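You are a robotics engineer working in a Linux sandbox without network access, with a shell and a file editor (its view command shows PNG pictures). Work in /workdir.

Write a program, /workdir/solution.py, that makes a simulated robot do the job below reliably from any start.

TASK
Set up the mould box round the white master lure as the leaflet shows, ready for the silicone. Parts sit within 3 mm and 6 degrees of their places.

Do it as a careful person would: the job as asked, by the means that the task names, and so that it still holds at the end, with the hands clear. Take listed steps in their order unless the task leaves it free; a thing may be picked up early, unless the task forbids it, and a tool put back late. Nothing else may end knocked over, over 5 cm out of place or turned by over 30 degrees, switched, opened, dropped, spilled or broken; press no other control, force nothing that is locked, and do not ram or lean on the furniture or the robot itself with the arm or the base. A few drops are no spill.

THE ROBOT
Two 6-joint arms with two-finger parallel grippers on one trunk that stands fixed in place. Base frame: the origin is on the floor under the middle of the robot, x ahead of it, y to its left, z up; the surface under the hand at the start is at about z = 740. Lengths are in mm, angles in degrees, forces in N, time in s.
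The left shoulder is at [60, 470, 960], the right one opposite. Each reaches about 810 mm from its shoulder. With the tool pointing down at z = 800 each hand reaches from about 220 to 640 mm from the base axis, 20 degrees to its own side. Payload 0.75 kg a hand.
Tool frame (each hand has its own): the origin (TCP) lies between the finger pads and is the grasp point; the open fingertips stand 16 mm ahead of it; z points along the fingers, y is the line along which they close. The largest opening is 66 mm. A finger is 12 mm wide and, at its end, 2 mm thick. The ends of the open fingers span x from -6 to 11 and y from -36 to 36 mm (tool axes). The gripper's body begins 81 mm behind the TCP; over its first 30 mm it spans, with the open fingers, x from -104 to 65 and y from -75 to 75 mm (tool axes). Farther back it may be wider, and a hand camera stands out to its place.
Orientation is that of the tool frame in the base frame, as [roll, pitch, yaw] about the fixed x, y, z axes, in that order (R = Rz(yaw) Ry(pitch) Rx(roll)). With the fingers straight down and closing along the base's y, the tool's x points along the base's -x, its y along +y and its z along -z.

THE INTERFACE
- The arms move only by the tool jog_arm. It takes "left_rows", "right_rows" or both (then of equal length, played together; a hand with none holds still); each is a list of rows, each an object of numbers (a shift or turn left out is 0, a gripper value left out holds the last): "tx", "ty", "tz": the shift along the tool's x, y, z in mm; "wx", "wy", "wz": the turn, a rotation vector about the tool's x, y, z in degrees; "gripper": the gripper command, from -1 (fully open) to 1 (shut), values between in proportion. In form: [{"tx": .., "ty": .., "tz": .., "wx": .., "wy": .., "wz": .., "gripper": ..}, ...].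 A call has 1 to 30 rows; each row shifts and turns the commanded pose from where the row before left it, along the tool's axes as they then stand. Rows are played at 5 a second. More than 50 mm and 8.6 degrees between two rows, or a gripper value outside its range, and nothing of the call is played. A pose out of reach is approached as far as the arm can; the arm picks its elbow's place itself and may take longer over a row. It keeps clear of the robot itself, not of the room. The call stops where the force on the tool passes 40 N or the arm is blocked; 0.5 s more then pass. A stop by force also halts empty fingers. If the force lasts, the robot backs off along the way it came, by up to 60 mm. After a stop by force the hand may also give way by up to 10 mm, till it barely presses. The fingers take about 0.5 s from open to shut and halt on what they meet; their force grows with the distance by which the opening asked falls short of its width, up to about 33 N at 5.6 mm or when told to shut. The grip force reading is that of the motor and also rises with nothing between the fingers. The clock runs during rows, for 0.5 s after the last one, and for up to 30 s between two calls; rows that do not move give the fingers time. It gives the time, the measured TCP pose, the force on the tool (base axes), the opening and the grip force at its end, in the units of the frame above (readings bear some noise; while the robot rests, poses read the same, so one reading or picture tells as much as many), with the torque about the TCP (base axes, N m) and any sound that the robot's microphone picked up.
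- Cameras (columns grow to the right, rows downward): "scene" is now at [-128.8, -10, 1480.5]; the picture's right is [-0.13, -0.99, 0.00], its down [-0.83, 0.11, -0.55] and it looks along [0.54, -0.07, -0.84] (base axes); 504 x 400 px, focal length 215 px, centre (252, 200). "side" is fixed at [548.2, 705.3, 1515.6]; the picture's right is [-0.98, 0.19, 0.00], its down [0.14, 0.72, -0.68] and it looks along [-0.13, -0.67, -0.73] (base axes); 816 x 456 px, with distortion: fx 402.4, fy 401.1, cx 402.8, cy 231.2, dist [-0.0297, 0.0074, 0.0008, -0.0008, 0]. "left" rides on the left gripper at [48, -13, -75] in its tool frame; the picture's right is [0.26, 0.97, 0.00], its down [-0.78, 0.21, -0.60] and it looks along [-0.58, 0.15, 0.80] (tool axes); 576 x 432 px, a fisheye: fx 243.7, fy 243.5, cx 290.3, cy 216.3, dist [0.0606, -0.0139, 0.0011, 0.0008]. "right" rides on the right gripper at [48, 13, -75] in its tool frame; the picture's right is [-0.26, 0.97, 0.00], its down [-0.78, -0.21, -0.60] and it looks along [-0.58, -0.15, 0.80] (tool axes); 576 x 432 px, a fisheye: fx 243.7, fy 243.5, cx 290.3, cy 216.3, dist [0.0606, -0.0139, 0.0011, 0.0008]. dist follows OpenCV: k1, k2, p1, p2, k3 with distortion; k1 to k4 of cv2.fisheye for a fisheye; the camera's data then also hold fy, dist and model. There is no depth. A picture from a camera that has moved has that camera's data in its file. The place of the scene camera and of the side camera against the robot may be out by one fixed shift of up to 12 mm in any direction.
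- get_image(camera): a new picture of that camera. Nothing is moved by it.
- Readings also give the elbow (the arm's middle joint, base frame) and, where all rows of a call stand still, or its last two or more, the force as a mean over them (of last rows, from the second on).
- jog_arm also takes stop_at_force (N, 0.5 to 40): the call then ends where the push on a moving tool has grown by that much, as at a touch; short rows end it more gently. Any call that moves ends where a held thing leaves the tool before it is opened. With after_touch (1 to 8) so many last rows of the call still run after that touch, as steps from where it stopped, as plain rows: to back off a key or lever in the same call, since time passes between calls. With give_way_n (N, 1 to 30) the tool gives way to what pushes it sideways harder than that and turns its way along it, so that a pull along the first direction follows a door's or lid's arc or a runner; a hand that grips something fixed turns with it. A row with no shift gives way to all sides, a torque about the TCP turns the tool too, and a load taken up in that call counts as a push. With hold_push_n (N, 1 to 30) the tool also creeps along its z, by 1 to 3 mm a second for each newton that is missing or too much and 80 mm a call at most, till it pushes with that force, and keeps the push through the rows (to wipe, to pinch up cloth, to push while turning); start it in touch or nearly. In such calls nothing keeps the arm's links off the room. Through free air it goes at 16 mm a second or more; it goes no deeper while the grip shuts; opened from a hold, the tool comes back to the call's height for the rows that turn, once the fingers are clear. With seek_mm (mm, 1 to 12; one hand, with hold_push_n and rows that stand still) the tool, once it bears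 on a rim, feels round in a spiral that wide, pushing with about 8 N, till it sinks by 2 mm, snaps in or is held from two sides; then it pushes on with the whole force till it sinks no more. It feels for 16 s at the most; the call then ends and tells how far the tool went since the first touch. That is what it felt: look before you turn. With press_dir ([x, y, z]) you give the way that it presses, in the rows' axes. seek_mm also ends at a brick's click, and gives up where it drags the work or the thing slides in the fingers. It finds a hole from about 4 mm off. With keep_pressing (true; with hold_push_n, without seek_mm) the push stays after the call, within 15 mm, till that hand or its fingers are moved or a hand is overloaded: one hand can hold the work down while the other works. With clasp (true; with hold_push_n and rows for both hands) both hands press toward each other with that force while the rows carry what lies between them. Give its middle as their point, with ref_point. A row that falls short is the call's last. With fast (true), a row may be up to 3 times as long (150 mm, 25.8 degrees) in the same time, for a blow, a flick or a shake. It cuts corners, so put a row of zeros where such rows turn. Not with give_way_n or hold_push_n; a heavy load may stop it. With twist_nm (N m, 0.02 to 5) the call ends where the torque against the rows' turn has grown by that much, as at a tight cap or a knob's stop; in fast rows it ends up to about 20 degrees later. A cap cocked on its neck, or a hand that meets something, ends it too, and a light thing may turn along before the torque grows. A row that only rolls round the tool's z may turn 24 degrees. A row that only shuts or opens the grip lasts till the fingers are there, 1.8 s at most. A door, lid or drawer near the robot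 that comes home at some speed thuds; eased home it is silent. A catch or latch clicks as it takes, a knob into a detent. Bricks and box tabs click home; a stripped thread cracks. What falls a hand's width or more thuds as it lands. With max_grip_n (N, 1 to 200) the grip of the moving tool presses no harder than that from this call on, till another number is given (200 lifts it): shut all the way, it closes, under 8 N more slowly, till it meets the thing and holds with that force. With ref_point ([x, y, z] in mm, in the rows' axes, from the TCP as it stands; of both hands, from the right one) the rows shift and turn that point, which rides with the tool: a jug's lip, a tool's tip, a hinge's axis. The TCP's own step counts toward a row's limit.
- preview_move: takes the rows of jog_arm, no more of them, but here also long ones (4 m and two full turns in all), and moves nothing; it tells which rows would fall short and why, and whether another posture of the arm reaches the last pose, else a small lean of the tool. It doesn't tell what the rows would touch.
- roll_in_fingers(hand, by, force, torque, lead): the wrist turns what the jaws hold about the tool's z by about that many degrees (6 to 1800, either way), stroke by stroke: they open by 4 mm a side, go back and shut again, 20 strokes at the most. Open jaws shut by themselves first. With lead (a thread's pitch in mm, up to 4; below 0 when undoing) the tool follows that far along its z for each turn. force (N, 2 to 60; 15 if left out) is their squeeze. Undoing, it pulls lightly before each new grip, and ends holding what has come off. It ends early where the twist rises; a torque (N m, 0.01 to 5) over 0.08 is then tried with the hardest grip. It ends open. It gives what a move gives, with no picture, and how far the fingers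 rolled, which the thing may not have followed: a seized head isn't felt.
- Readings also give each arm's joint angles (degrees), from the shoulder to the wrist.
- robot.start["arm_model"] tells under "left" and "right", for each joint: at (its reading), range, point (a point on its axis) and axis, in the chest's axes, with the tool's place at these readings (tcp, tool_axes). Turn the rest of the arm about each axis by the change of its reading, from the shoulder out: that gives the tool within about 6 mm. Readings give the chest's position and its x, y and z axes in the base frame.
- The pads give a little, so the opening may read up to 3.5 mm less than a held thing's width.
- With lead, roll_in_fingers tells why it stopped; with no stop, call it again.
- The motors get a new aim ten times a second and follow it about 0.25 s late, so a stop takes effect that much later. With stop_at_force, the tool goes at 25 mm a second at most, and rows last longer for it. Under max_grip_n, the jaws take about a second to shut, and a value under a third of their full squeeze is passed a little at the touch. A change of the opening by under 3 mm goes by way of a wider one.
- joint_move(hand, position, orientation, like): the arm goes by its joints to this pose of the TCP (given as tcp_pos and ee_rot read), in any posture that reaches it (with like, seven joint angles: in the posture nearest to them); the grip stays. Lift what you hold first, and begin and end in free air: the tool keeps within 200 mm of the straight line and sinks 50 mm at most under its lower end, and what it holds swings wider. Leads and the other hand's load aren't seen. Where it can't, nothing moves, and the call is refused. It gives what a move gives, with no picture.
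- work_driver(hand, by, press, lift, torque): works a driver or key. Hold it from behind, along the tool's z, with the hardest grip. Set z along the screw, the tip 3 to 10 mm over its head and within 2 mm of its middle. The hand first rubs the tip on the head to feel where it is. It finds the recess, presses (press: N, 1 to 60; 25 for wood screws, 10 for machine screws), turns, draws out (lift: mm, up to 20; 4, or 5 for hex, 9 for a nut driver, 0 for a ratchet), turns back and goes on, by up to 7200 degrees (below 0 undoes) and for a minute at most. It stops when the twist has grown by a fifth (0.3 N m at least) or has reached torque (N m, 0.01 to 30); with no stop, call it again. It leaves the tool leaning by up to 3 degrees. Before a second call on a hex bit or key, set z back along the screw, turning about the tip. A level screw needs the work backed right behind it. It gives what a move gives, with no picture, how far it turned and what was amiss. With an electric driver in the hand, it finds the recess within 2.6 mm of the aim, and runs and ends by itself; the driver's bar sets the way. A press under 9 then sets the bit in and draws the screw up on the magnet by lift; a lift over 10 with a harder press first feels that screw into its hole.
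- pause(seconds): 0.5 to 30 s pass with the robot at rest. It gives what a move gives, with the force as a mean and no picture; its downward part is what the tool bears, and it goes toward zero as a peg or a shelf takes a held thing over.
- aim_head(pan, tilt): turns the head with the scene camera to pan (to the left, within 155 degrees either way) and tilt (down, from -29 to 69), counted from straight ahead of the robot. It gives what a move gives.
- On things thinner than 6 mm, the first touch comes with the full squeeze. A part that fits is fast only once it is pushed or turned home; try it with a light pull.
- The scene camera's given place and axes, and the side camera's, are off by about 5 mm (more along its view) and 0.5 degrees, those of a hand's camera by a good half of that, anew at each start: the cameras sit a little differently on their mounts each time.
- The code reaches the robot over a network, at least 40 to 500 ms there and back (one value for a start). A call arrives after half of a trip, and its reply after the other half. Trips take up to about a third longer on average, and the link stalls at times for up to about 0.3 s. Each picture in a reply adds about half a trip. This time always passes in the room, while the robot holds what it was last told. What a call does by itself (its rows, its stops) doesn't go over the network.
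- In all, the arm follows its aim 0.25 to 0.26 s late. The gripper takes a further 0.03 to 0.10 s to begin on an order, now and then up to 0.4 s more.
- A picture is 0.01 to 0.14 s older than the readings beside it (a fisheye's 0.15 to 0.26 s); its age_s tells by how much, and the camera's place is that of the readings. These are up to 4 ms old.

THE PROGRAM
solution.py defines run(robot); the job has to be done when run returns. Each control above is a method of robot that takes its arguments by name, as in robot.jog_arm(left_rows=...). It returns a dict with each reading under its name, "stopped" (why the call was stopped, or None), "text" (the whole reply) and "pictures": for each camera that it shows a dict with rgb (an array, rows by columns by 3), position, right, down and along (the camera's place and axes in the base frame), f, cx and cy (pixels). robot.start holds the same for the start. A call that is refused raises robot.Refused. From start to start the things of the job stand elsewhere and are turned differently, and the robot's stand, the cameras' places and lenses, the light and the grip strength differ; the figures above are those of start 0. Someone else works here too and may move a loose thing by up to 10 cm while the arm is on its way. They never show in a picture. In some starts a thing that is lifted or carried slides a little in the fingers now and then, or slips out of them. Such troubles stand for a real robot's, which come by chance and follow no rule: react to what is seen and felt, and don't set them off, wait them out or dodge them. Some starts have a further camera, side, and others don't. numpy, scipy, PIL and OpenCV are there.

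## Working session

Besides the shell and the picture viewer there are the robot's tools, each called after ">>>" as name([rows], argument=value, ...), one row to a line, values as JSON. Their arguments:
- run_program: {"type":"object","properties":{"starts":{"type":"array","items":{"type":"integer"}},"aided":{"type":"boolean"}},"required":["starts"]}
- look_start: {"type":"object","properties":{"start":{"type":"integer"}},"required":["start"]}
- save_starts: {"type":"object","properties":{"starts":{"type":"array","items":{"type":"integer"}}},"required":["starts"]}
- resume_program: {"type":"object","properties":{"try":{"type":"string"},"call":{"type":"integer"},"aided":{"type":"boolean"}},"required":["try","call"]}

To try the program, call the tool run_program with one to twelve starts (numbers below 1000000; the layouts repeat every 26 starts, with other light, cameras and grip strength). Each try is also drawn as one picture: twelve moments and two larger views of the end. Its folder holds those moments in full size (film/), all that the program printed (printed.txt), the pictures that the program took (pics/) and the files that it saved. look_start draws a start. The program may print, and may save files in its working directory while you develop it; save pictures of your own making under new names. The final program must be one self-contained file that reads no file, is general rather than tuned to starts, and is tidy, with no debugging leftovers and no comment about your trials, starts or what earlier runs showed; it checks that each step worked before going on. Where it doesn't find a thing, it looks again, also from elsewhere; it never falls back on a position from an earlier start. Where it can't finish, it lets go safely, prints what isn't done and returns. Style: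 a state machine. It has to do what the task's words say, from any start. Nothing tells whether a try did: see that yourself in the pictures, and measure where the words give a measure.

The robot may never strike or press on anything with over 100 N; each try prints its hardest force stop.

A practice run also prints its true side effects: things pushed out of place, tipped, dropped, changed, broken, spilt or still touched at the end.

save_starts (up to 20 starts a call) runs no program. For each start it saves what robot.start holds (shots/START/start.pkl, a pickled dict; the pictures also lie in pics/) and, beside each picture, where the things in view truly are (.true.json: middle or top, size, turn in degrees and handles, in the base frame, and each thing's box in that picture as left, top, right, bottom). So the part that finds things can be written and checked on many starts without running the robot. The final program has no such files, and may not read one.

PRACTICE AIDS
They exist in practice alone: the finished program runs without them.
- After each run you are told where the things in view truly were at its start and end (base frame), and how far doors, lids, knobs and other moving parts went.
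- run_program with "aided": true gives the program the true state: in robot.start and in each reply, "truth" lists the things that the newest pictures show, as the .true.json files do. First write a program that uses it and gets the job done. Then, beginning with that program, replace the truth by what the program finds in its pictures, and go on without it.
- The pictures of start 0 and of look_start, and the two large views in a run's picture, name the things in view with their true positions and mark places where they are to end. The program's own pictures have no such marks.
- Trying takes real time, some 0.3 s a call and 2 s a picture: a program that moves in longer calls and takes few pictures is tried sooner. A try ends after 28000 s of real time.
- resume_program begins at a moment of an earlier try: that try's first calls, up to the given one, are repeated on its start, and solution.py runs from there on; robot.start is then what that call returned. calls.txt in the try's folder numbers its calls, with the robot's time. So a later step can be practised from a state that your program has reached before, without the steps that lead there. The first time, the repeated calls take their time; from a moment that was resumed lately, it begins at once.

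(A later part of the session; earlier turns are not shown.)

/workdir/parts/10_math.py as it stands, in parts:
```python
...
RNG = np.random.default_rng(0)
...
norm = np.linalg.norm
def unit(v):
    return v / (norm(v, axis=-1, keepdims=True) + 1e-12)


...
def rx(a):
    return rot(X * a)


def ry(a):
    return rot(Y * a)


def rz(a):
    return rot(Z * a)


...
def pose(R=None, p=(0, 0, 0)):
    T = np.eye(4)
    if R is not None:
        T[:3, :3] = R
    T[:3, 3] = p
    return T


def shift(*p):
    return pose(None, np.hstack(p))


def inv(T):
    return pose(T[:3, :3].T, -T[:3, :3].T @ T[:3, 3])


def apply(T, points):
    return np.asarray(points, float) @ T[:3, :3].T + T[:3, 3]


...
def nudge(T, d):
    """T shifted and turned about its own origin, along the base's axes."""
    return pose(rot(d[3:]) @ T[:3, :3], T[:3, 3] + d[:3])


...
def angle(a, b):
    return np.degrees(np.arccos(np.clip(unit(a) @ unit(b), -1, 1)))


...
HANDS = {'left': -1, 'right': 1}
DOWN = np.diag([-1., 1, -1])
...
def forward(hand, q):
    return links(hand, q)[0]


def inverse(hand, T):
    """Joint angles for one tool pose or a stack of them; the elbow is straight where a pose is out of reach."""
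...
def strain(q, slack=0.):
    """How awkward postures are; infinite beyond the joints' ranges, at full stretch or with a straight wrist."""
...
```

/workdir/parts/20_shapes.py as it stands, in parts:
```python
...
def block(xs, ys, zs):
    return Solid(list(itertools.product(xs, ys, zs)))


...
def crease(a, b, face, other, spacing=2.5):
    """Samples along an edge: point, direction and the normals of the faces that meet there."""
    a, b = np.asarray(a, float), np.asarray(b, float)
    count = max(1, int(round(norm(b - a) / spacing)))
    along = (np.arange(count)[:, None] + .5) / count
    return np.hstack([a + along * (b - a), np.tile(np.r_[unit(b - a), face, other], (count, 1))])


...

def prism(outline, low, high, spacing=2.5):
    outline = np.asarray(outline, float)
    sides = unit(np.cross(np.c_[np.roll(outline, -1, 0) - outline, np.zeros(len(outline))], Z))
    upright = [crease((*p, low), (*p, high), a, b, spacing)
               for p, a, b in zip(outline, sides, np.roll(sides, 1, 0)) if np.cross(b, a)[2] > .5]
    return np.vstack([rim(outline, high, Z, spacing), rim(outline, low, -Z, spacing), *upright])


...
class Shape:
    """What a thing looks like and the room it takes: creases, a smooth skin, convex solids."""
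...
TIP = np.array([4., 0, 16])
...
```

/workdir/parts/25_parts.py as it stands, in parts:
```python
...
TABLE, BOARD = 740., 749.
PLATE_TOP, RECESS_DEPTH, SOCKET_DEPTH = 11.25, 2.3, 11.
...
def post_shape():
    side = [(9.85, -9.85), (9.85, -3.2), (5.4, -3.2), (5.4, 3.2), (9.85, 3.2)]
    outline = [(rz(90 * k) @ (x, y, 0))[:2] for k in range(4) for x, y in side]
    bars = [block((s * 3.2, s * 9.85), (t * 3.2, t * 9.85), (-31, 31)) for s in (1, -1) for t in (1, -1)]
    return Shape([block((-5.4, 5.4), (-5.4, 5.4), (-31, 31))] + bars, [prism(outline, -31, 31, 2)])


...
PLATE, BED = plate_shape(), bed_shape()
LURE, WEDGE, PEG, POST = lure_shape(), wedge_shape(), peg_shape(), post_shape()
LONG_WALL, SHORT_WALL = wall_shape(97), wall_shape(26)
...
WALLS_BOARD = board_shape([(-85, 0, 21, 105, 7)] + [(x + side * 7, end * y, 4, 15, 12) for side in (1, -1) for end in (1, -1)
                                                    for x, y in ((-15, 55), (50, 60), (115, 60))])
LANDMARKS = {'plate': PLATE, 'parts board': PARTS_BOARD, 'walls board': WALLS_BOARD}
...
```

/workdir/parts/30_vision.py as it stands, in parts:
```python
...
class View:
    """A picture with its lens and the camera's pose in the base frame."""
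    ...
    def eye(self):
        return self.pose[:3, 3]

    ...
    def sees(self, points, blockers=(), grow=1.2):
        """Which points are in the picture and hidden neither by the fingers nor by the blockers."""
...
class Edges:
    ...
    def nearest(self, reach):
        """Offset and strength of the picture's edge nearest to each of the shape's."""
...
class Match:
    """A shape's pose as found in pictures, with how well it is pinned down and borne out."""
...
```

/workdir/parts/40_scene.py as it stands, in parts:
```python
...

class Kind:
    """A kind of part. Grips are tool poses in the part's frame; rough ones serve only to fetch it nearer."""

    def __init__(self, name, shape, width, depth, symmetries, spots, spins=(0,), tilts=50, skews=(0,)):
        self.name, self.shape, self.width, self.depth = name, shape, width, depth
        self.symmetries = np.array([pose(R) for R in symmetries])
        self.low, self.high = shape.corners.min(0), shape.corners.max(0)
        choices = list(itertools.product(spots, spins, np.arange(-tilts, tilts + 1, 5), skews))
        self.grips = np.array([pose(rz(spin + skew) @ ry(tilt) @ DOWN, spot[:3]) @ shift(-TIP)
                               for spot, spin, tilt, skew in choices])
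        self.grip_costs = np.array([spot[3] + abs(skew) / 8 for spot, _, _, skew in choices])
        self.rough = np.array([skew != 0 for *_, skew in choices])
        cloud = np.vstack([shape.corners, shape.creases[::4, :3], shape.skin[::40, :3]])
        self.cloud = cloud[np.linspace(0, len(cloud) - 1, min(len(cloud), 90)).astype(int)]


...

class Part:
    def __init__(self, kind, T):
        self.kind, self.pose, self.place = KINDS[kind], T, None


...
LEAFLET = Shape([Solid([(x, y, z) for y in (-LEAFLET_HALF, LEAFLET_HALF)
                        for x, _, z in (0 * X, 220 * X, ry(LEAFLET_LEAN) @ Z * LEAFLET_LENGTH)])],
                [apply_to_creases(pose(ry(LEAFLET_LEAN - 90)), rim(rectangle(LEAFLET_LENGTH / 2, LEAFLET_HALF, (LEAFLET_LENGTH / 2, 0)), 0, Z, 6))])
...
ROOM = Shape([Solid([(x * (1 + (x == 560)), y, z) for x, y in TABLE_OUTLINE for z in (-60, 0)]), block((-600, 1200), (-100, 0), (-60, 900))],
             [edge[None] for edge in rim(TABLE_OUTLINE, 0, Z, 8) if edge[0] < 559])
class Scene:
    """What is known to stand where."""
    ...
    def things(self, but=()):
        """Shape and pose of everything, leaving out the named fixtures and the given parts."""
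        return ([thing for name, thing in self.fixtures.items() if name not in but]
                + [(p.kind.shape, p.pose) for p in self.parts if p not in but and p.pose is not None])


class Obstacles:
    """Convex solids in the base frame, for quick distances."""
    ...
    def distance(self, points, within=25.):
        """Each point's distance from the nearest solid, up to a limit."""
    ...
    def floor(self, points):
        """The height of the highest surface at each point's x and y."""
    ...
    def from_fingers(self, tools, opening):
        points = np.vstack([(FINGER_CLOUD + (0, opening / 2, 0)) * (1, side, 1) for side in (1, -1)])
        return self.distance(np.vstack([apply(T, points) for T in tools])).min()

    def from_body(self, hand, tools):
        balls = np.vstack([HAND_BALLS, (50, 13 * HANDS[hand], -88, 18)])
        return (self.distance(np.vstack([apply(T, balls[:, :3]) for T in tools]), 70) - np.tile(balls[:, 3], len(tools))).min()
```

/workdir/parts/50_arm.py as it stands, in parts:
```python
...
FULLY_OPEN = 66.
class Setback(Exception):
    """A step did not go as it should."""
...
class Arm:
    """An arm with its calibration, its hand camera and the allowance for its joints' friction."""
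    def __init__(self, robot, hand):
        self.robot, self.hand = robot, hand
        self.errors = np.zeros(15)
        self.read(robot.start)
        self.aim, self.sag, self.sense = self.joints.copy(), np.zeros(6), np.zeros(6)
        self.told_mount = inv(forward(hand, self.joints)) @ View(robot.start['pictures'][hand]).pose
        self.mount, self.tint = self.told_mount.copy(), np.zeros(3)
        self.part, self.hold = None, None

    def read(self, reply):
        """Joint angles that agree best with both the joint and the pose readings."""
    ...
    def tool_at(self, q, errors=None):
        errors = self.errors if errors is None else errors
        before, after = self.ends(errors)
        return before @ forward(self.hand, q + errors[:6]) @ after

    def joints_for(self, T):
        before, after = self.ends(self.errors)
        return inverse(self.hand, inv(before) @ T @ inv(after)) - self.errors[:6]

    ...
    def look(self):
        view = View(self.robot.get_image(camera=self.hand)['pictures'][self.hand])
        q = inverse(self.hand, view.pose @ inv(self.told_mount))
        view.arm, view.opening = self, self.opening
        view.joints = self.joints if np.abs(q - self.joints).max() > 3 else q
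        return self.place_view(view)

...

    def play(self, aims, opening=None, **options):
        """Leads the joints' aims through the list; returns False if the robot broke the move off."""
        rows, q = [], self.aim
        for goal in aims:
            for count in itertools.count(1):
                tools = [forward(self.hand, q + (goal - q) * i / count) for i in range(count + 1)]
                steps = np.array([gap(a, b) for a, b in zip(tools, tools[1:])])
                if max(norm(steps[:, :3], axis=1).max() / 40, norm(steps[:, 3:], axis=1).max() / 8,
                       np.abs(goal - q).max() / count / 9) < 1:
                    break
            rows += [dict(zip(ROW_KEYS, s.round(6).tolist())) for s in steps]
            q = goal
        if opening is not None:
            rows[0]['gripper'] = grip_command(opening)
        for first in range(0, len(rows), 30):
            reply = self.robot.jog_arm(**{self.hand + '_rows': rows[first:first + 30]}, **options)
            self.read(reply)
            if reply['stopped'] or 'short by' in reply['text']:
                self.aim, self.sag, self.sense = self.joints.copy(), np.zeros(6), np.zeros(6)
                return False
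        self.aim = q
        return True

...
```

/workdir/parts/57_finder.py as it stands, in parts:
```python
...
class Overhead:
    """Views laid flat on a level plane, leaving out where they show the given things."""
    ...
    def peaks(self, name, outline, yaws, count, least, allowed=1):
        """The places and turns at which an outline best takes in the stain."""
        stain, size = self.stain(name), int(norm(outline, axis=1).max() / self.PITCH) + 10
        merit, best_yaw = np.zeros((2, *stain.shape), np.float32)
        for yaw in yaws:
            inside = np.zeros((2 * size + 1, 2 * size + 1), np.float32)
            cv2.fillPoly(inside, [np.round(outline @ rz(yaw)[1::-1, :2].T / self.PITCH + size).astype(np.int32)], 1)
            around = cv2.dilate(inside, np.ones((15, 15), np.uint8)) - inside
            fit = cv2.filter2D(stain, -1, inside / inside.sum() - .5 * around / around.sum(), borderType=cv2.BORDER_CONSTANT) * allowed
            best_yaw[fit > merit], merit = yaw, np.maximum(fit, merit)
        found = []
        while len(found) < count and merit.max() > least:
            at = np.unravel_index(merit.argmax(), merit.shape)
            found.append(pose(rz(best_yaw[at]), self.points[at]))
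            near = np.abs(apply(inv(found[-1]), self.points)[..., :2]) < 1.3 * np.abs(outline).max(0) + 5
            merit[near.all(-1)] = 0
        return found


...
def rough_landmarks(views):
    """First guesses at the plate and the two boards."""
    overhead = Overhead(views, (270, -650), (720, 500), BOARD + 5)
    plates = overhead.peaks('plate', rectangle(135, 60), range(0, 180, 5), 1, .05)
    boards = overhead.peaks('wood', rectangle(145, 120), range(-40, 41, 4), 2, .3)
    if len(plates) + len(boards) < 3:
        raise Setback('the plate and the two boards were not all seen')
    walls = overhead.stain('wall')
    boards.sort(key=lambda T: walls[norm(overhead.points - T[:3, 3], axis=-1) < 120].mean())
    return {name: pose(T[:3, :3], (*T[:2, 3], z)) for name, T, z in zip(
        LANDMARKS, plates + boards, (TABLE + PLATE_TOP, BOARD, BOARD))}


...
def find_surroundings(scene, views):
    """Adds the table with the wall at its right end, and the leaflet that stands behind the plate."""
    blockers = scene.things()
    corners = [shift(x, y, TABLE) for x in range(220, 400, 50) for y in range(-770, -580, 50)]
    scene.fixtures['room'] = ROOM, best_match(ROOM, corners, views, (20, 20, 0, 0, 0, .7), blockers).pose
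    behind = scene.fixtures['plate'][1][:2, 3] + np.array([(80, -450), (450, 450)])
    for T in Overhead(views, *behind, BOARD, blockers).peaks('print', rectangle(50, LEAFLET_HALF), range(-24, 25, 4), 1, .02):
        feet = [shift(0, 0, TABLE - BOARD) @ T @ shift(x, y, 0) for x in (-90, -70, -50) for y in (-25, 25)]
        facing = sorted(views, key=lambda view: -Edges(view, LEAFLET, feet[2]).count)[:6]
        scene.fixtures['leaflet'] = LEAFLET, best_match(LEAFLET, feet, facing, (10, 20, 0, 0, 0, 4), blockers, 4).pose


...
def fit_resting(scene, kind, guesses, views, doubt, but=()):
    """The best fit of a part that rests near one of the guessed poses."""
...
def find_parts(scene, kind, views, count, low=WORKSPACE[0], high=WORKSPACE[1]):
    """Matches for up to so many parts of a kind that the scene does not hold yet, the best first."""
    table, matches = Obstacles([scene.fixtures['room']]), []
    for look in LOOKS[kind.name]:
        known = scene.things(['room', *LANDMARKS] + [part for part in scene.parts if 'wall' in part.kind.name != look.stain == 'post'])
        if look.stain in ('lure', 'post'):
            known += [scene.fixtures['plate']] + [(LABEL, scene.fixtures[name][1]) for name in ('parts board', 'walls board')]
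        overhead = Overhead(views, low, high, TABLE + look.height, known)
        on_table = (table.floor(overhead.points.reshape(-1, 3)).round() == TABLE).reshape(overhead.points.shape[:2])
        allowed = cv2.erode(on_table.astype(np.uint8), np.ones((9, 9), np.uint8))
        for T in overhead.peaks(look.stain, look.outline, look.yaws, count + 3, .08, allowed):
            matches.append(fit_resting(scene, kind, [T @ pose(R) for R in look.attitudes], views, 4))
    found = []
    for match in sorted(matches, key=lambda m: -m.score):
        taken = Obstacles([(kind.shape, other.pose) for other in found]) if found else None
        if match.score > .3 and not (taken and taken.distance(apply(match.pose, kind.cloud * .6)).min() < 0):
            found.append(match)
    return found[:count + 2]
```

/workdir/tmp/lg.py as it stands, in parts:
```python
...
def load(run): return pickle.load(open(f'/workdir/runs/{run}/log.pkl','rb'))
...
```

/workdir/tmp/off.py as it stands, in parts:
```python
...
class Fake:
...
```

```bash
cd /workdir && python3 - <<'E'
p='parts/40_scene.py'; s=open(p).read()
a=s.index("class Kind:"); b=s.index("class Part:")
s=s[:a]+'''Pinch = collections.namedtuple('Pinch', 'at spins width cost')


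class Kind:
    """A kind of part: how deep it sits in its place, and its grips as tool poses in its own frame."""

    def __init__(self, name, shape, depth, symmetries, pinches, tilts=55, skews=(0,)):
        self.name, self.shape, self.depth, self.skews = name, shape, depth, skews
        self.symmetries = np.array([pose(R) for R in symmetries])
        choices = [(pinch, spin, tilt) for pinch in pinches for spin in pinch.spins for tilt in range(-tilts, tilts + 1, 5)]
        self.grips = np.array([pose(rz(spin) @ ry(tilt) @ DOWN, pinch.at) @ shift(-TIP) for pinch, spin, tilt in choices])
        self.widths = np.array([pinch.width for pinch, _, _ in choices])
        self.grip_costs = np.array([pinch.cost for pinch, _, _ in choices])
        cloud = np.vstack([shape.corners, shape.creases[::2, :3], shape.skin[::20, :3]])
        chosen = [0]
        while len(chosen) < 60:
            chosen.append(norm(cloud[:, None] - cloud[chosen], axis=2).min(1).argmax())
        self.cloud = cloud[chosen]


def turns(count):
    return [rz(360 * i / count) for i in range(count)]


def wall_pinches(spots):
    return [Pinch((x, 0, z), (0,), 4.6, abs(x) / 30 + (z - 10) / 10) for x in spots for z in (10, 15)]


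ACROSS, ALONG, SKEWS = (0, 180), (90, 270), (0, 15, -15, 30, -30, 45, -45)
KINDS = {kind.name: kind for kind in (
    Kind('bed', BED, RECESS_DEPTH, turns(1), [Pinch((x, 0, -1), ACROSS, 58, abs(x) / 15) for x in (0, 15, -15, 35, -35)]),
    Kind('lure', LURE, 7, turns(1), [Pinch((x, 0, -1), ACROSS, w, abs(x + 10) / 12) for x, w in ((-10, 36), (-25, 37), (8, 34))],
         skews=SKEWS),
    Kind('wedge', WEDGE, 6, turns(1), [Pinch((2, 0, 0), ACROSS, 17, 0), Pinch((0, 0, 0), ALONG, 28, 0)], skews=SKEWS[:5]),
    Kind('peg', PEG, 7, turns(24), [Pinch((x, 0, 2), (0,), 8.3, abs(x) / 4) for x in (0, 1.5, -1.5)], tilts=75),
    Kind('post', POST, SOCKET_DEPTH, turns(4) + [R @ rx(180) for R in turns(4)],
         [Pinch((0, 0, z), (0,), 19.7, cost) for z, cost in ((13, 0), (19, .3), (3, .8))], tilts=90, skews=SKEWS),
    Kind('long wall', LONG_WALL, 51, turns(2), wall_pinches((0, 20, -20, 45, -45))),
    Kind('short wall', SHORT_WALL, 51, turns(2), wall_pinches((0, 8, -8))))}


'''+s[b:]
open(p,'w').write(s)

p='parts/25_parts.py'; s=open(p).read()
s=s.replace('''    return Shape([block((-5.4, 5.4), (-5.4, 5.4), (-31, 31))] + bars, [prism(outline, -31, 31, 2)])''','''    return Shape([block((-5.4, 5.4), (-5.4, 5.4), (-31, 31))] + bars, [prism(outline, -31, 31, 1.5, 4)])''')
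open(p,'w').write(s)
p='parts/20_shapes.py'; s=open(p).read()
s=s.replace("def prism(outline, low, high, spacing=2.5):","def prism(outline, low, high, spacing=2.5, upright_spacing=2.5):").replace("crease((*p, low), (*p, high), a, b, spacing)","crease((*p, low), (*p, high), a, b, upright_spacing)")
open(p,'w').write(s)

p='parts/57_finder.py'; s=open(p).read()
s=s.replace("found.append(pose(rz(best_yaw[at]), self.points[at]))","found.append(Match(pose(rz(best_yaw[at]), self.points[at]), score=merit[at]))")
s=s.replace("apply(inv(found[-1]), self.points)","apply(inv(found[-1].pose), self.points)")
s=s.replace("boards.sort(key=lambda T: walls[norm(overhead.points - T[:3, 3], axis=-1) < 120].mean())","boards.sort(key=lambda board: walls[norm(overhead.points - board.pose[:3, 3], axis=-1) < 120].mean())")
s=s.replace("return {name: pose(T[:3, :3], (*T[:2, 3], z)) for name, T, z in zip(","return {name: pose(peak.pose[:3, :3], (*peak.pose[:2, 3], z)) for name, peak, z in zip(")
s=s.replace("for T in Overhead(views, *behind","for peak in Overhead(views, *behind").replace("shift(0, 0, TABLE - BOARD) @ T @ shift(x, y, 0)","shift(0, 0, TABLE - BOARD) @ peak.pose @ shift(x, y, 0)")
s=s.replace('''        for T in overhead.peaks(look.stain, look.outline, look.yaws, count + 3, .08, allowed):
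            matches.append(fit_resting(scene, kind, [T @ pose(R) for R in look.attitudes], views, 4))
''','''        for peak in overhead.peaks(look.stain, look.outline, look.yaws, count + 2, .08, allowed):
            matches.append(fit_resting(scene, kind, [peak.pose @ pose(R) for R in look.attitudes], views, 4))
            matches[-1].score *= min(1, .5 + 1.5 * peak.score)
''')
s=s.replace("match.score > .3 and not","match.score > .42 and not").replace("return found[:count + 2]","return found[:count]")
open(p,'w').write(s)
E
cat > parts/60_planner.py <<'E'
# ---------------------------------------------------------------- planning

RISE = 45.
CRUISE = 835.
EXTRA_LEG = 5.
Stop = collections.namedtuple('Stop', 'arm pose grip width opening')


def rise_for(kind):
    return max(RISE, kind.depth + 14)


def posture_costs(arm, tools, width, floor, rise):
    """What speaks against each tool pose, apart from the things round it."""
    low = np.array([(x, s * (width / 2 + y), z, r) for s in (1, -1) for x, y, z, r in (
        (-1.2, 2, 16, 0), (9, 2, 16, 0), (17.5, 30, -51, 10), (-27, 9, -57, 0))] + [(50, 0, -88, 18), (-88, 0, -108, 18)])
    above = (tools[..., 2, :3] @ low[:, :3].T + tools[..., 2, 3:] - low[:, 3]).min(-1) - floor
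    lean = np.degrees(np.arccos(np.clip(-tools[..., 2, 2], -1, 1)))
    awkward = np.maximum(strain(arm.joints_for(tools)), strain(arm.joints_for(shift(0, 0, rise) @ tools), 5))
    return np.where(above > -.6, awkward + (lean / 40) ** 2, np.inf)


def elbow_room(obstacles, arm, tool, width, margins):
    """The best opening with which to come down to, or go up from, a grip, and the cost of its tightness."""
    way = [shift(0, 0, z) @ tool for z in (0, 6, 14, 28, RISE)]
    body = obstacles.from_body(arm.hand, way[::2])
    if body < 3:
        return width, np.inf
    closed, options = obstacles.from_fingers(way[:1], width), []
    for margin in margins:
        opening = min(FULLY_OPEN, width + margin)
        room = min(closed, obstacles.from_fingers(way, opening))
        options.append(((max(4 - room, 0) / 2.2) ** 2 + (margins[0] - margin) / 8 if room > -.7 else np.inf, opening))
        if room >= min(4, closed):
            break
    cost, opening = min(options)
    return opening, cost + (max(14 - body, 0) / 7) ** 2


class Station:
    """Poses at which a part may be taken or left, with the cost of each arm, symmetry and grip there."""

    def __init__(self, kind, poses, arms, obstacles, margins, held=None, skews=None):
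        self.kind, self.poses, self.arms, self.obstacles, self.margins = kind, np.array(poses), arms, obstacles, margins
        self.grips, self.widths = (kind.grips, kind.widths) if held is None else (held[0][None], np.array([held[1]]))
        self.skews = np.radians(np.abs(skews or np.zeros(len(poses))))
        holds = kind.symmetries[:, None] @ self.grips
        self.costs = np.zeros((len(arms), len(poses), *holds.shape[:2]), np.float32)
        for first in range(0, len(poses), 40):
            some = self.poses[first:first + 40]
            floors = (some[:, 2, :3] @ kind.cloud.T + some[:, 2, 3:]).min(1)[:, None, None]
            for a, arm in enumerate(arms):
                self.costs[a, first:first + 40] = posture_costs(arm, some[:, None, None] @ holds, self.widths.min(), floors, rise_for(kind))
        self.costs += 9 * self.skews[:, None, None]
        self.best, self.stops = self.costs.min(2), {}

    def stop(self, a, k, g):
        """The stop for these choices; None if it had yet to be checked for room, which may have changed its cost."""
        s = self.costs[a, k, :, g].argmin()
        if (a, k, s, g) in self.stops:
            return self.stops[a, k, s, g]
        T, skew = self.poses[k] @ self.kind.symmetries[s], self.skews[k]
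        width = self.widths[g] / np.cos(skew) + 10 * np.tan(skew)
        opening, cost = elbow_room(self.obstacles, self.arms[a], T @ self.grips[g], width, self.margins)
        self.stops[a, k, s, g] = Stop(self.arms[a], T, self.grips[g], self.widths[g], opening)
        self.costs[a, k, s, g] += cost if opening > width + 3 else np.inf
        self.best[a, k, g] = self.costs[a, k, :, g].min()
        return None

    def cheapest(self):
        while self.best.size and np.isfinite(self.best.min()):
            found = self.stop(*np.unravel_index(self.best.argmin(), self.best.shape))
            if found:
                return found
        return None


TAKING, LEAVING = (16, 10, 6), (10, 7, 4.5)


def taking_station(scene, arms, part):
    skews = part.kind.skews if part.kind.name != 'post' or abs(part.pose[2, 2]) < .5 else part.kind.skews[:3]
    poses = [nudge(part.pose, np.r_[0, 0, 0, 0, 0, skew]) for skew in skews]
    return Station(part.kind, poses, arms, Obstacles(scene.things([part])), TAKING, skews=skews)


def free_spots(scene, part, count=1200):
    """Poses in which the part can stand upright on bare, level ground."""
    kind, ground = part.kind, Obstacles(scene.things([part]))
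    low = kind.cloud[:, 2].min()
    foot = np.vstack([kind.cloud[:, :2] + 14 * unit(kind.cloud[:, :2]), kind.cloud[::3, :2], kind.cloud[::3, :2] / 2, (0, 0)])
    xy = np.r_[RNG.uniform((260, -200), (600, 200), (3 * count, 2)), RNG.uniform((260, -520), (660, 460), (2 * count, 2))]
    spots = np.array([pose(rz(RNG.uniform(0, 360)), (x, y, 0)) for x, y in RNG.permutation(xy)])
    points = (foot @ spots[:, :2, :2].transpose(0, 2, 1) + spots[:, None, :2, 3]).reshape(-1, 2)
    floors = ground.floor(points).reshape(len(spots), -1)
    level = (np.ptp(floors, axis=1) < .5) & np.isin(floors[:, 0].round(), (TABLE, BOARD))
    spots[:, 2, 3] = floors[:, 0] - low
    return spots[level][:max(150, 2 * count * 105 // (len(kind.symmetries) * len(kind.grips)))]


def cheapest_chain(start, seat, spots=None):
    """The cost and the stops of the best way to the seat, by up to two spots where the part is set down between."""
    grip_costs = start.kind.grip_costs
    while True:
        held, rested = [start.best.min(1) + grip_costs], []
        for _ in range(2 if spots and len(spots.poses) else 0):
            rested.append((held[-1][:, None] + spots.best).min((0, 2)) + EXTRA_LEG)
            held.append((rested[-1][:, None] + spots.best).min(1) + grip_costs)
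        totals = np.array(held) + seat.best.min(1)
        if not np.isfinite(totals.min()):
            return np.inf, []
        legs, a, g = np.unravel_index(totals.argmin(), totals.shape)
        chain = [(seat, a, seat.best[a, :, g].argmin(), g)]
        for leg in reversed(range(legs)):
            k = (rested[leg] + spots.best[a, :, g]).argmin()
            chain.append((spots, a, k, g))
            a, g = np.unravel_index((held[leg] + spots.best[:, k]).argmin(), held[leg].shape)
            chain.append((spots, a, k, g))
        chain.append((start, a, start.best[a, :, g].argmin(), g))
        stops = [station.stop(a, k, g) for station, a, k, g in reversed(chain)]
        if all(stops):
            return totals.min(), stops


def plan(scene, arms, parts, places):
    """Shares out the parts among the places; gives part, place and stops for the one to do first."""
    starts = [taking_station(scene, arms, part) for part in parts]
    around = Obstacles(scene.things(parts if len(parts) == 1 else ()))
    seats = [Station(place.kind, scene.seats(place), arms, around, LEAVING) for place in places]
    chains = [[cheapest_chain(start, seat) for seat in seats] for start in starts]
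    costs = np.array([[min(cost, 2 * EXTRA_LEG + 4) for cost, _ in row] for row in chains])
    for i, j in sorted(zip(*linear_sum_assignment(costs)), key=lambda pair: -costs[pair]):
        cost, stops = chains[i][j]
        if cost > EXTRA_LEG + 1:
            spots = Station(parts[i].kind, free_spots(scene, parts[i]), arms, starts[i].obstacles, TAKING[:2])
            cost, stops = cheapest_chain(starts[i], seats[j], spots)
        if stops:
            return parts[i], places[j], stops, cost
    return None


def carried_points(arm):
    tips = [TIP + (x, y, 0) for x in (-5, 5) for y in (-35, 35)]
    return np.vstack([tips, apply(arm.hold, arm.part.kind.cloud)]) if arm.part else np.array(tips)


def raised(arm, q, height):
    """The posture straight above q in which all that the hand carries is at least so high."""
    T = arm.tool_at(q)
    lift = height - apply(T, carried_points(arm))[:, 2].min()
    if lift < 3:
        return q
    q = arm.joints_for(shift(0, 0, lift) @ T)
    stretch = max(24 - q[2], 0)
    return np.clip(q + stretch * np.array([0, -.5, 1, 0, -.5, 0]), (-170, -90, 0, -170, 14, -172), (170, 90, 160, 170, 112, 172))


def way_room(obstacles, arm, postures):
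    """The least distance from anything that the hand keeps on its way through the postures."""
    tools = [arm.tool_at(a + (b - a) * share) for a, b in zip(postures, postures[1:])
             for share in np.linspace(0, 1, 2 + int(np.abs(b - a).max() / 2.5))]
    carried = obstacles.distance(np.vstack([apply(T, carried_points(arm)) for T in tools])).min()
    return min(carried, obstacles.from_fingers(tools, arm.opening), obstacles.from_body(arm.hand, tools))


def route(scene, arm, goal):
    """Joint waypoints that lead over everything to the goal."""
    obstacles, ways = Obstacles(scene.things([arm.part])), []
    ends = min(way_room(obstacles, arm, [q, q]) for q in (arm.joints, goal))
    for detour, height in itertools.product((0, .5, 1), (0, CRUISE, CRUISE + 40, CRUISE + 90)):
        first, last = raised(arm, arm.joints, height), raised(arm, goal, height)
        middle = raised(arm, (first + last) / 2 * (1 - detour) + detour * np.r_[(first + last)[0] / 2, arm.home[1:3], (first + last)[3:] / 2], height)
        way = [first, middle, last, goal] if detour else [first, last, goal]
        room = way_room(obstacles, arm, [arm.joints] + way)
        crossing = way_room(obstacles, arm, way[:-1])
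        far = norm(arm.tool_at(goal)[:3, 3] - arm.tool[:3, 3]) > 40 or np.abs(goal - arm.joints).max() > 12
        if room > min(8, ends - 1.5) and crossing > (18 if far else min(8, ends - 1.5)):
            return way
        ways.append((min(room + 8, crossing), way))
    room, way = max(ways, key=lambda option: option[0])
    if room < 4:
        raise Setback('there is no clear way for the arm')
    return way


def viewpoint(scene, arms, points, distances, but=()):
    """The arm and posture that show the most of the points, from the nearest."""
    options = []
    for arm in arms:
        leans = RNG.normal(size=(500, 2)) * 20
        R = Rotation.from_rotvec(np.c_[leans, np.zeros(500)], degrees=True) * Rotation.from_rotvec(RNG.uniform(-180, 180, (500, 1)) * Z, degrees=True)
        tools = np.tile(np.eye(4), (500, 1, 1))
        tools[:, :3, :3] = R.as_matrix() @ DOWN
        ahead = np.c_[np.full(500, 30), np.zeros(500), RNG.uniform(*distances, 500) - 75]
        tools[:, :3, 3] = RNG.choice(points, 500) - np.einsum('nij,nj->ni', tools[:, :3, :3], ahead)
        costs = strain(arm.joints_for(tools))
        options += [(arm, tools[i], costs[i]) for i in np.flatnonzero(costs < 2)[:120]]

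    def gain(option, blockers=()):
        arm, tool, cost = option
        view = arm.imagine(tool)
        near = np.minimum(1.2 * distances[0] / norm(points - view.eye, axis=1), 1) ** 2
        return (view.sees(points, blockers, 2) * near).sum() / (1 + .15 * cost)

    obstacles = Obstacles(scene.things())
    clear = (o for o in sorted(options, key=gain, reverse=True)
             if min(obstacles.from_fingers([o[1]], FULLY_OPEN), obstacles.from_body(o[0].hand, [o[1]])) > 20)
    best = max(itertools.islice(clear, 12), key=lambda o: gain(o, scene.things(but)), default=None)
    return best and best[:2]


E
python3 - <<'E'
p='/workdir/parts/50_arm.py'; s=open(p).read()
s=s.replace('''        self.told_mount = inv(forward(hand, self.joints)) @ View(robot.start['pictures'][hand]).pose
''','''        self.lens = View(robot.start['pictures'][hand])
        self.told_mount = inv(forward(hand, self.joints)) @ self.lens.pose
        self.home = inverse(hand, pose(ry(5) @ DOWN, (300, -470 * HANDS[hand], 960)))
''')
s=s.replace('''    def play(self''','''    def imagine(self, tool):
        """A view that tells what the camera would take in with the open hand at that pose."""
        view = copy.copy(self.lens)
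        view.arm, view.opening, view.mount, view.pose = self, FULLY_OPEN, self.mount, tool @ self.mount
        return view

    def play(self''')
open(p,'w').write(s)
E
cat > tmp/p1.py <<'E'
from off import *
import json
from scipy.spatial.transform import Rotation
def truth(s):
    T={}
    for c in ['side','scene','left','right']:
        for t in json.load(open(f'/workdir/shots/{s}/pics/000_{c}.true.json'))['things']: T[(t['name'],tuple(t['centre']))]=t
    return list(T.values())
KN={'parting bed':'bed','master lure':'lure','sprue wedge':'wedge','brass key peg':'peg','grooved corner post':'post','long mould wall':'long wall','short mould wall':'short wall'}
def tpose(t): return pose(rz(t['yaw'])@(ry(90) if t['tilt']>60 else np.eye(3)),t['centre'])
def scene_of(s):
    T=truth(s); sc=Scene(); pl=[t for t in T if t['name']=='mould plate'][0]
    if os.path.exists('fix%d.pkl'%s):
        A,V,C=pickle.load(open('boot%d.pkl'%s,'rb')); F=pickle.load(open('fix%d.pkl'%s,'rb')); sc.fixtures={n:(dict(LANDMARKS,room=ROOM,leaflet=LEAFLET)[n],F[n][1]) for n in F}
    else:
        L=[t for t in T if 'long' in t['name']]; L.sort(key=lambda t:t['centre'][0]); y=L[0]['yaw']+90
        sc.fixtures={'room':(ROOM,shift(247,-720,740)),'walls board':(WALLS_BOARD,pose(rz(y),(*L[0]['centre'][:2],749))@shift(-50,0,0))}
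    sc.fixtures['plate']=(PLATE,pose(rz(pl['yaw']),(*pl['centre'][:2],TABLE+PLATE_TOP)))
    sc.parts=[Part(KN[t['name']],tpose(t)) for t in T if t['name'] in KN]
    return sc
if __name__=='__main__':
  st=pickle.load(open('/workdir/shots/0/start.pkl','rb')); arms=[Arm(Fake(st),h) for h in HANDS]
  for s in map(int,sys.argv[1:]):
    sc=scene_of(s); txt=[]; t0=time.time()
    for places in sc.steps:
        k=places[0].kind; w=[]
        while any(p.part is None for p in places):
            r=plan(sc,arms,[p for p in sc.parts if p.kind is k and not p.place],[p for p in places if p.part is None])
            if r is None:
                w.append('NONE'); part=[p for p in sc.parts if p.kind is k and not p.place][0]; place=[p for p in places if p.part is None][0]; part.pose=sc.seats(place)[0]
            else:
                part,place,stops,cost=r; part.pose=stops[-1].pose; w.append(''.join(x.arm.hand[0] for x in stops[::2])+'%.0f/%d'%(cost,max(angle((x.pose@x.grip)[:3,2],-Z) for x in stops)))
            part.place,place.part=place,part
        txt.append(k.name[:4]+' '+' '.join(w))
    print(s,'%.0fs'%(time.time()-t0),' | '.join(txt),flush=True)
E
cd tmp && export OMP_NUM_THREADS=1 && (timeout 560 python3 p1.py $(seq 0 2 25) > o1 2>&1 & timeout 560 python3 p1.py $(seq 1 2 25) > o2 2>&1; wait; cat o1 o2 | sort -n)
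```

```text
0 5s bed l2/25 | lure lr10/30 | wedg l0/5 | peg r4/40 r1/20 l0/15 l0/10 | post r7/60 r0/10 r0/5 r0/0 | long r0/0 r0/0 | shor r0/5 r0/0
1 6s bed l5/35 | lure lr11/45 | wedg l2/20 | peg lr5/5 lr5/0 l1/25 l1/20 | post r3/60 r3/50 r1/20 r0/0 | long r0/0 r0/0 | shor r0/15 r0/0
2 4s bed l1/20 | lure lr7/15 | wedg l0/0 | peg l5/45 l5/45 l1/15 l0/5 | post r3/60 r3/55 r1/20 r0/5 | long r0/0 r0/0 | shor r0/5 r0/0
3 6s bed lr5/10 | lure lr9/5 | wedg l2/15 | peg l1/20 r1/20 r1/20 l0/15 | post r3/45 r3/55 l0/15 r0/0 | long r0/15 r0/10 | shor rl5/15 r0/0
4 11s bed lr5/5 | lure lr6/0 | wedg l4/30 | peg l2/30 l1/25 r1/20 NONE | post r4/55 r0/15 r0/0 r0/0 | long r0/10 r0/0 | shor r1/25 r0/0
5 1s bed l1/15 | lure l3/5 | wedg r0/0 | peg l2/30 l1/25 l0/0 l0/0 | post r0/15 r0/5 r0/0 r0/0 | long r0/0 r0/0 | shor r0/5 r0/0
6 7s bed lr5/5 | lure lr6/0 | wedg rl8/25 | peg l4/45 l2/30 r0/10 r0/0 | post r2/40 r1/25 r0/0 r0/0 | long r0/15 r0/5 | shor rl6/25 r0/0
7 4s bed l2/25 | lure r5/15 | wedg r0/0 | peg l3/35 l2/30 l0/15 l0/5 | post rl5/15 r2/35 r0/5 r0/0 | long r1/25 r0/10 | shor rl5/5 r0/0
8 4s bed r0/10 | lure lr7/0 | wedg l0/5 | peg l2/35 r1/25 l0/15 l0/5 | post r3/55 r1/30 r0/0 r0/0 | long r1/20 r0/5 | shor rl5/5 r0/0
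9 4s bed l1/20 | lure l6/25 | wedg l1/15 | peg l6/45 l3/40 l0/10 l0/5 | post rr9/70 l0/5 r0/5 r0/5 | long rl6/20 r0/0 | shor r0/15 r0/5
10 6s bed lr5/0 | lure lr8/30 | wedg l3/25 | peg lr6/15 l2/30 l1/25 r1/20 | post r3/60 r0/15 r0/0 r0/0 | long r0/5 r0/0 | shor r1/25 r0/0
11 15s bed NONE | lure lr9/15 | wedg lr5/0 | peg l0/15 r0/15 r0/10 NONE | post r5/70 r1/30 l1/30 r0/0 | long r1/25 r0/10 | shor rl6/20 r0/0
12 4s bed l0/10 | lure ll12/40 | wedg l4/35 | peg r1/30 l1/25 l0/5 l0/0 | post r2/35 r1/20 l0/10 r0/5 | long rl5/15 r1/20 | shor r1/25 r0/15
13 3s bed r0/0 | lure lr12/40 | wedg l1/10 | peg r4/40 r1/20 l0/15 l0/10 | post r5/55 r0/15 r0/0 r0/0 | long r0/15 r0/0 | shor r1/25 r0/0
14 12s bed l3/30 | lure l6/20 | wedg lr6/20 | peg lr6/20 lr5/0 l0/15 l0/10 | post r6/65 r1/30 r0/10 r0/0 | long rl7/35 r0/0 | shor r0/15 r0/5
15 4s bed l2/30 | lure lr6/0 | wedg l1/10 | peg lr6/20 l4/45 l0/15 l0/10 | post l1/25 r1/20 r0/0 r0/0 | long r0/15 r0/0 | shor r2/35 r0/0
16 13s bed l1/20 | lure r3/10 | wedg lr7/35 | peg l1/20 r0/5 l0/0 NONE | post r3/55 l0/5 r0/0 r0/0 | long r1/20 r0/5 | shor rl5/5 r0/0
17 4s bed l0/10 | lure ll14/30 | wedg l1/10 | peg l2/30 l1/25 l0/0 l0/0 | post r3/55 r0/15 r0/10 r0/0 | long rl5/10 r0/5 | shor r1/20 r0/10
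18 10s bed lr6/20 | lure r6/25 | wedg lr6/25 | peg l6/50 l2/35 l2/25 l0/15 | post rl11/55 r3/45 r0/5 r0/0 | long r1/30 r1/20 | shor rl6/20 r0/0
19 4s bed r2/25 | lure lr7/0 | wedg ll7/30 | peg r3/40 l3/40 l0/15 l0/10 | post l1/30 r1/20 r0/0 r0/0 | long r0/15 r0/0 | shor r4/45 r0/0
20 3s bed r2/30 | lure r1/0 | wedg r1/15 | peg l3/40 l2/30 r1/25 r0/0 | post r7/55 r3/70 r0/5 r0/0 | long r0/0 r0/0 | shor r0/5 r0/0
21 6s bed l1/20 | lure lr11/40 | wedg lr6/15 | peg l3/40 l3/35 l0/10 l0/5 | post r4/60 r0/15 r0/10 r0/0 | long rl6/20 r0/0 | shor r1/20 r0/5
22 24s bed lr5/10 | lure lr16/25 | wedg lr5/0 | peg l3/35 l1/30 r0/5 NONE | post r2/35 r0/5 r0/0 NONE | long r0/0 NONE | shor r1/25 r0/0
23 5s bed l3/35 | lure lr12/35 | wedg lr5/0 | peg l4/45 l1/20 l0/10 r0/5 | post r4/75 l3/45 r0/5 r0/0 | long r1/25 r0/5 | shor r3/40 r0/0
24 13s bed lr6/20 | lure lr10/20 | wedg r0/5 | peg l6/45 l2/30 r1/25 r0/10 | post r3/45 r0/0 r0/0 NONE | long r1/25 r1/20 | shor rl8/40 r0/0
25 7s bed r0/5 | lure lr7/5 | wedg lr5/15 | peg lr6/25 r4/35 l1/20 l1/20 | post r3/55 r0/15 r0/5 r0/0 | long r1/20 r0/0 | shor r1/25 r0/0
```

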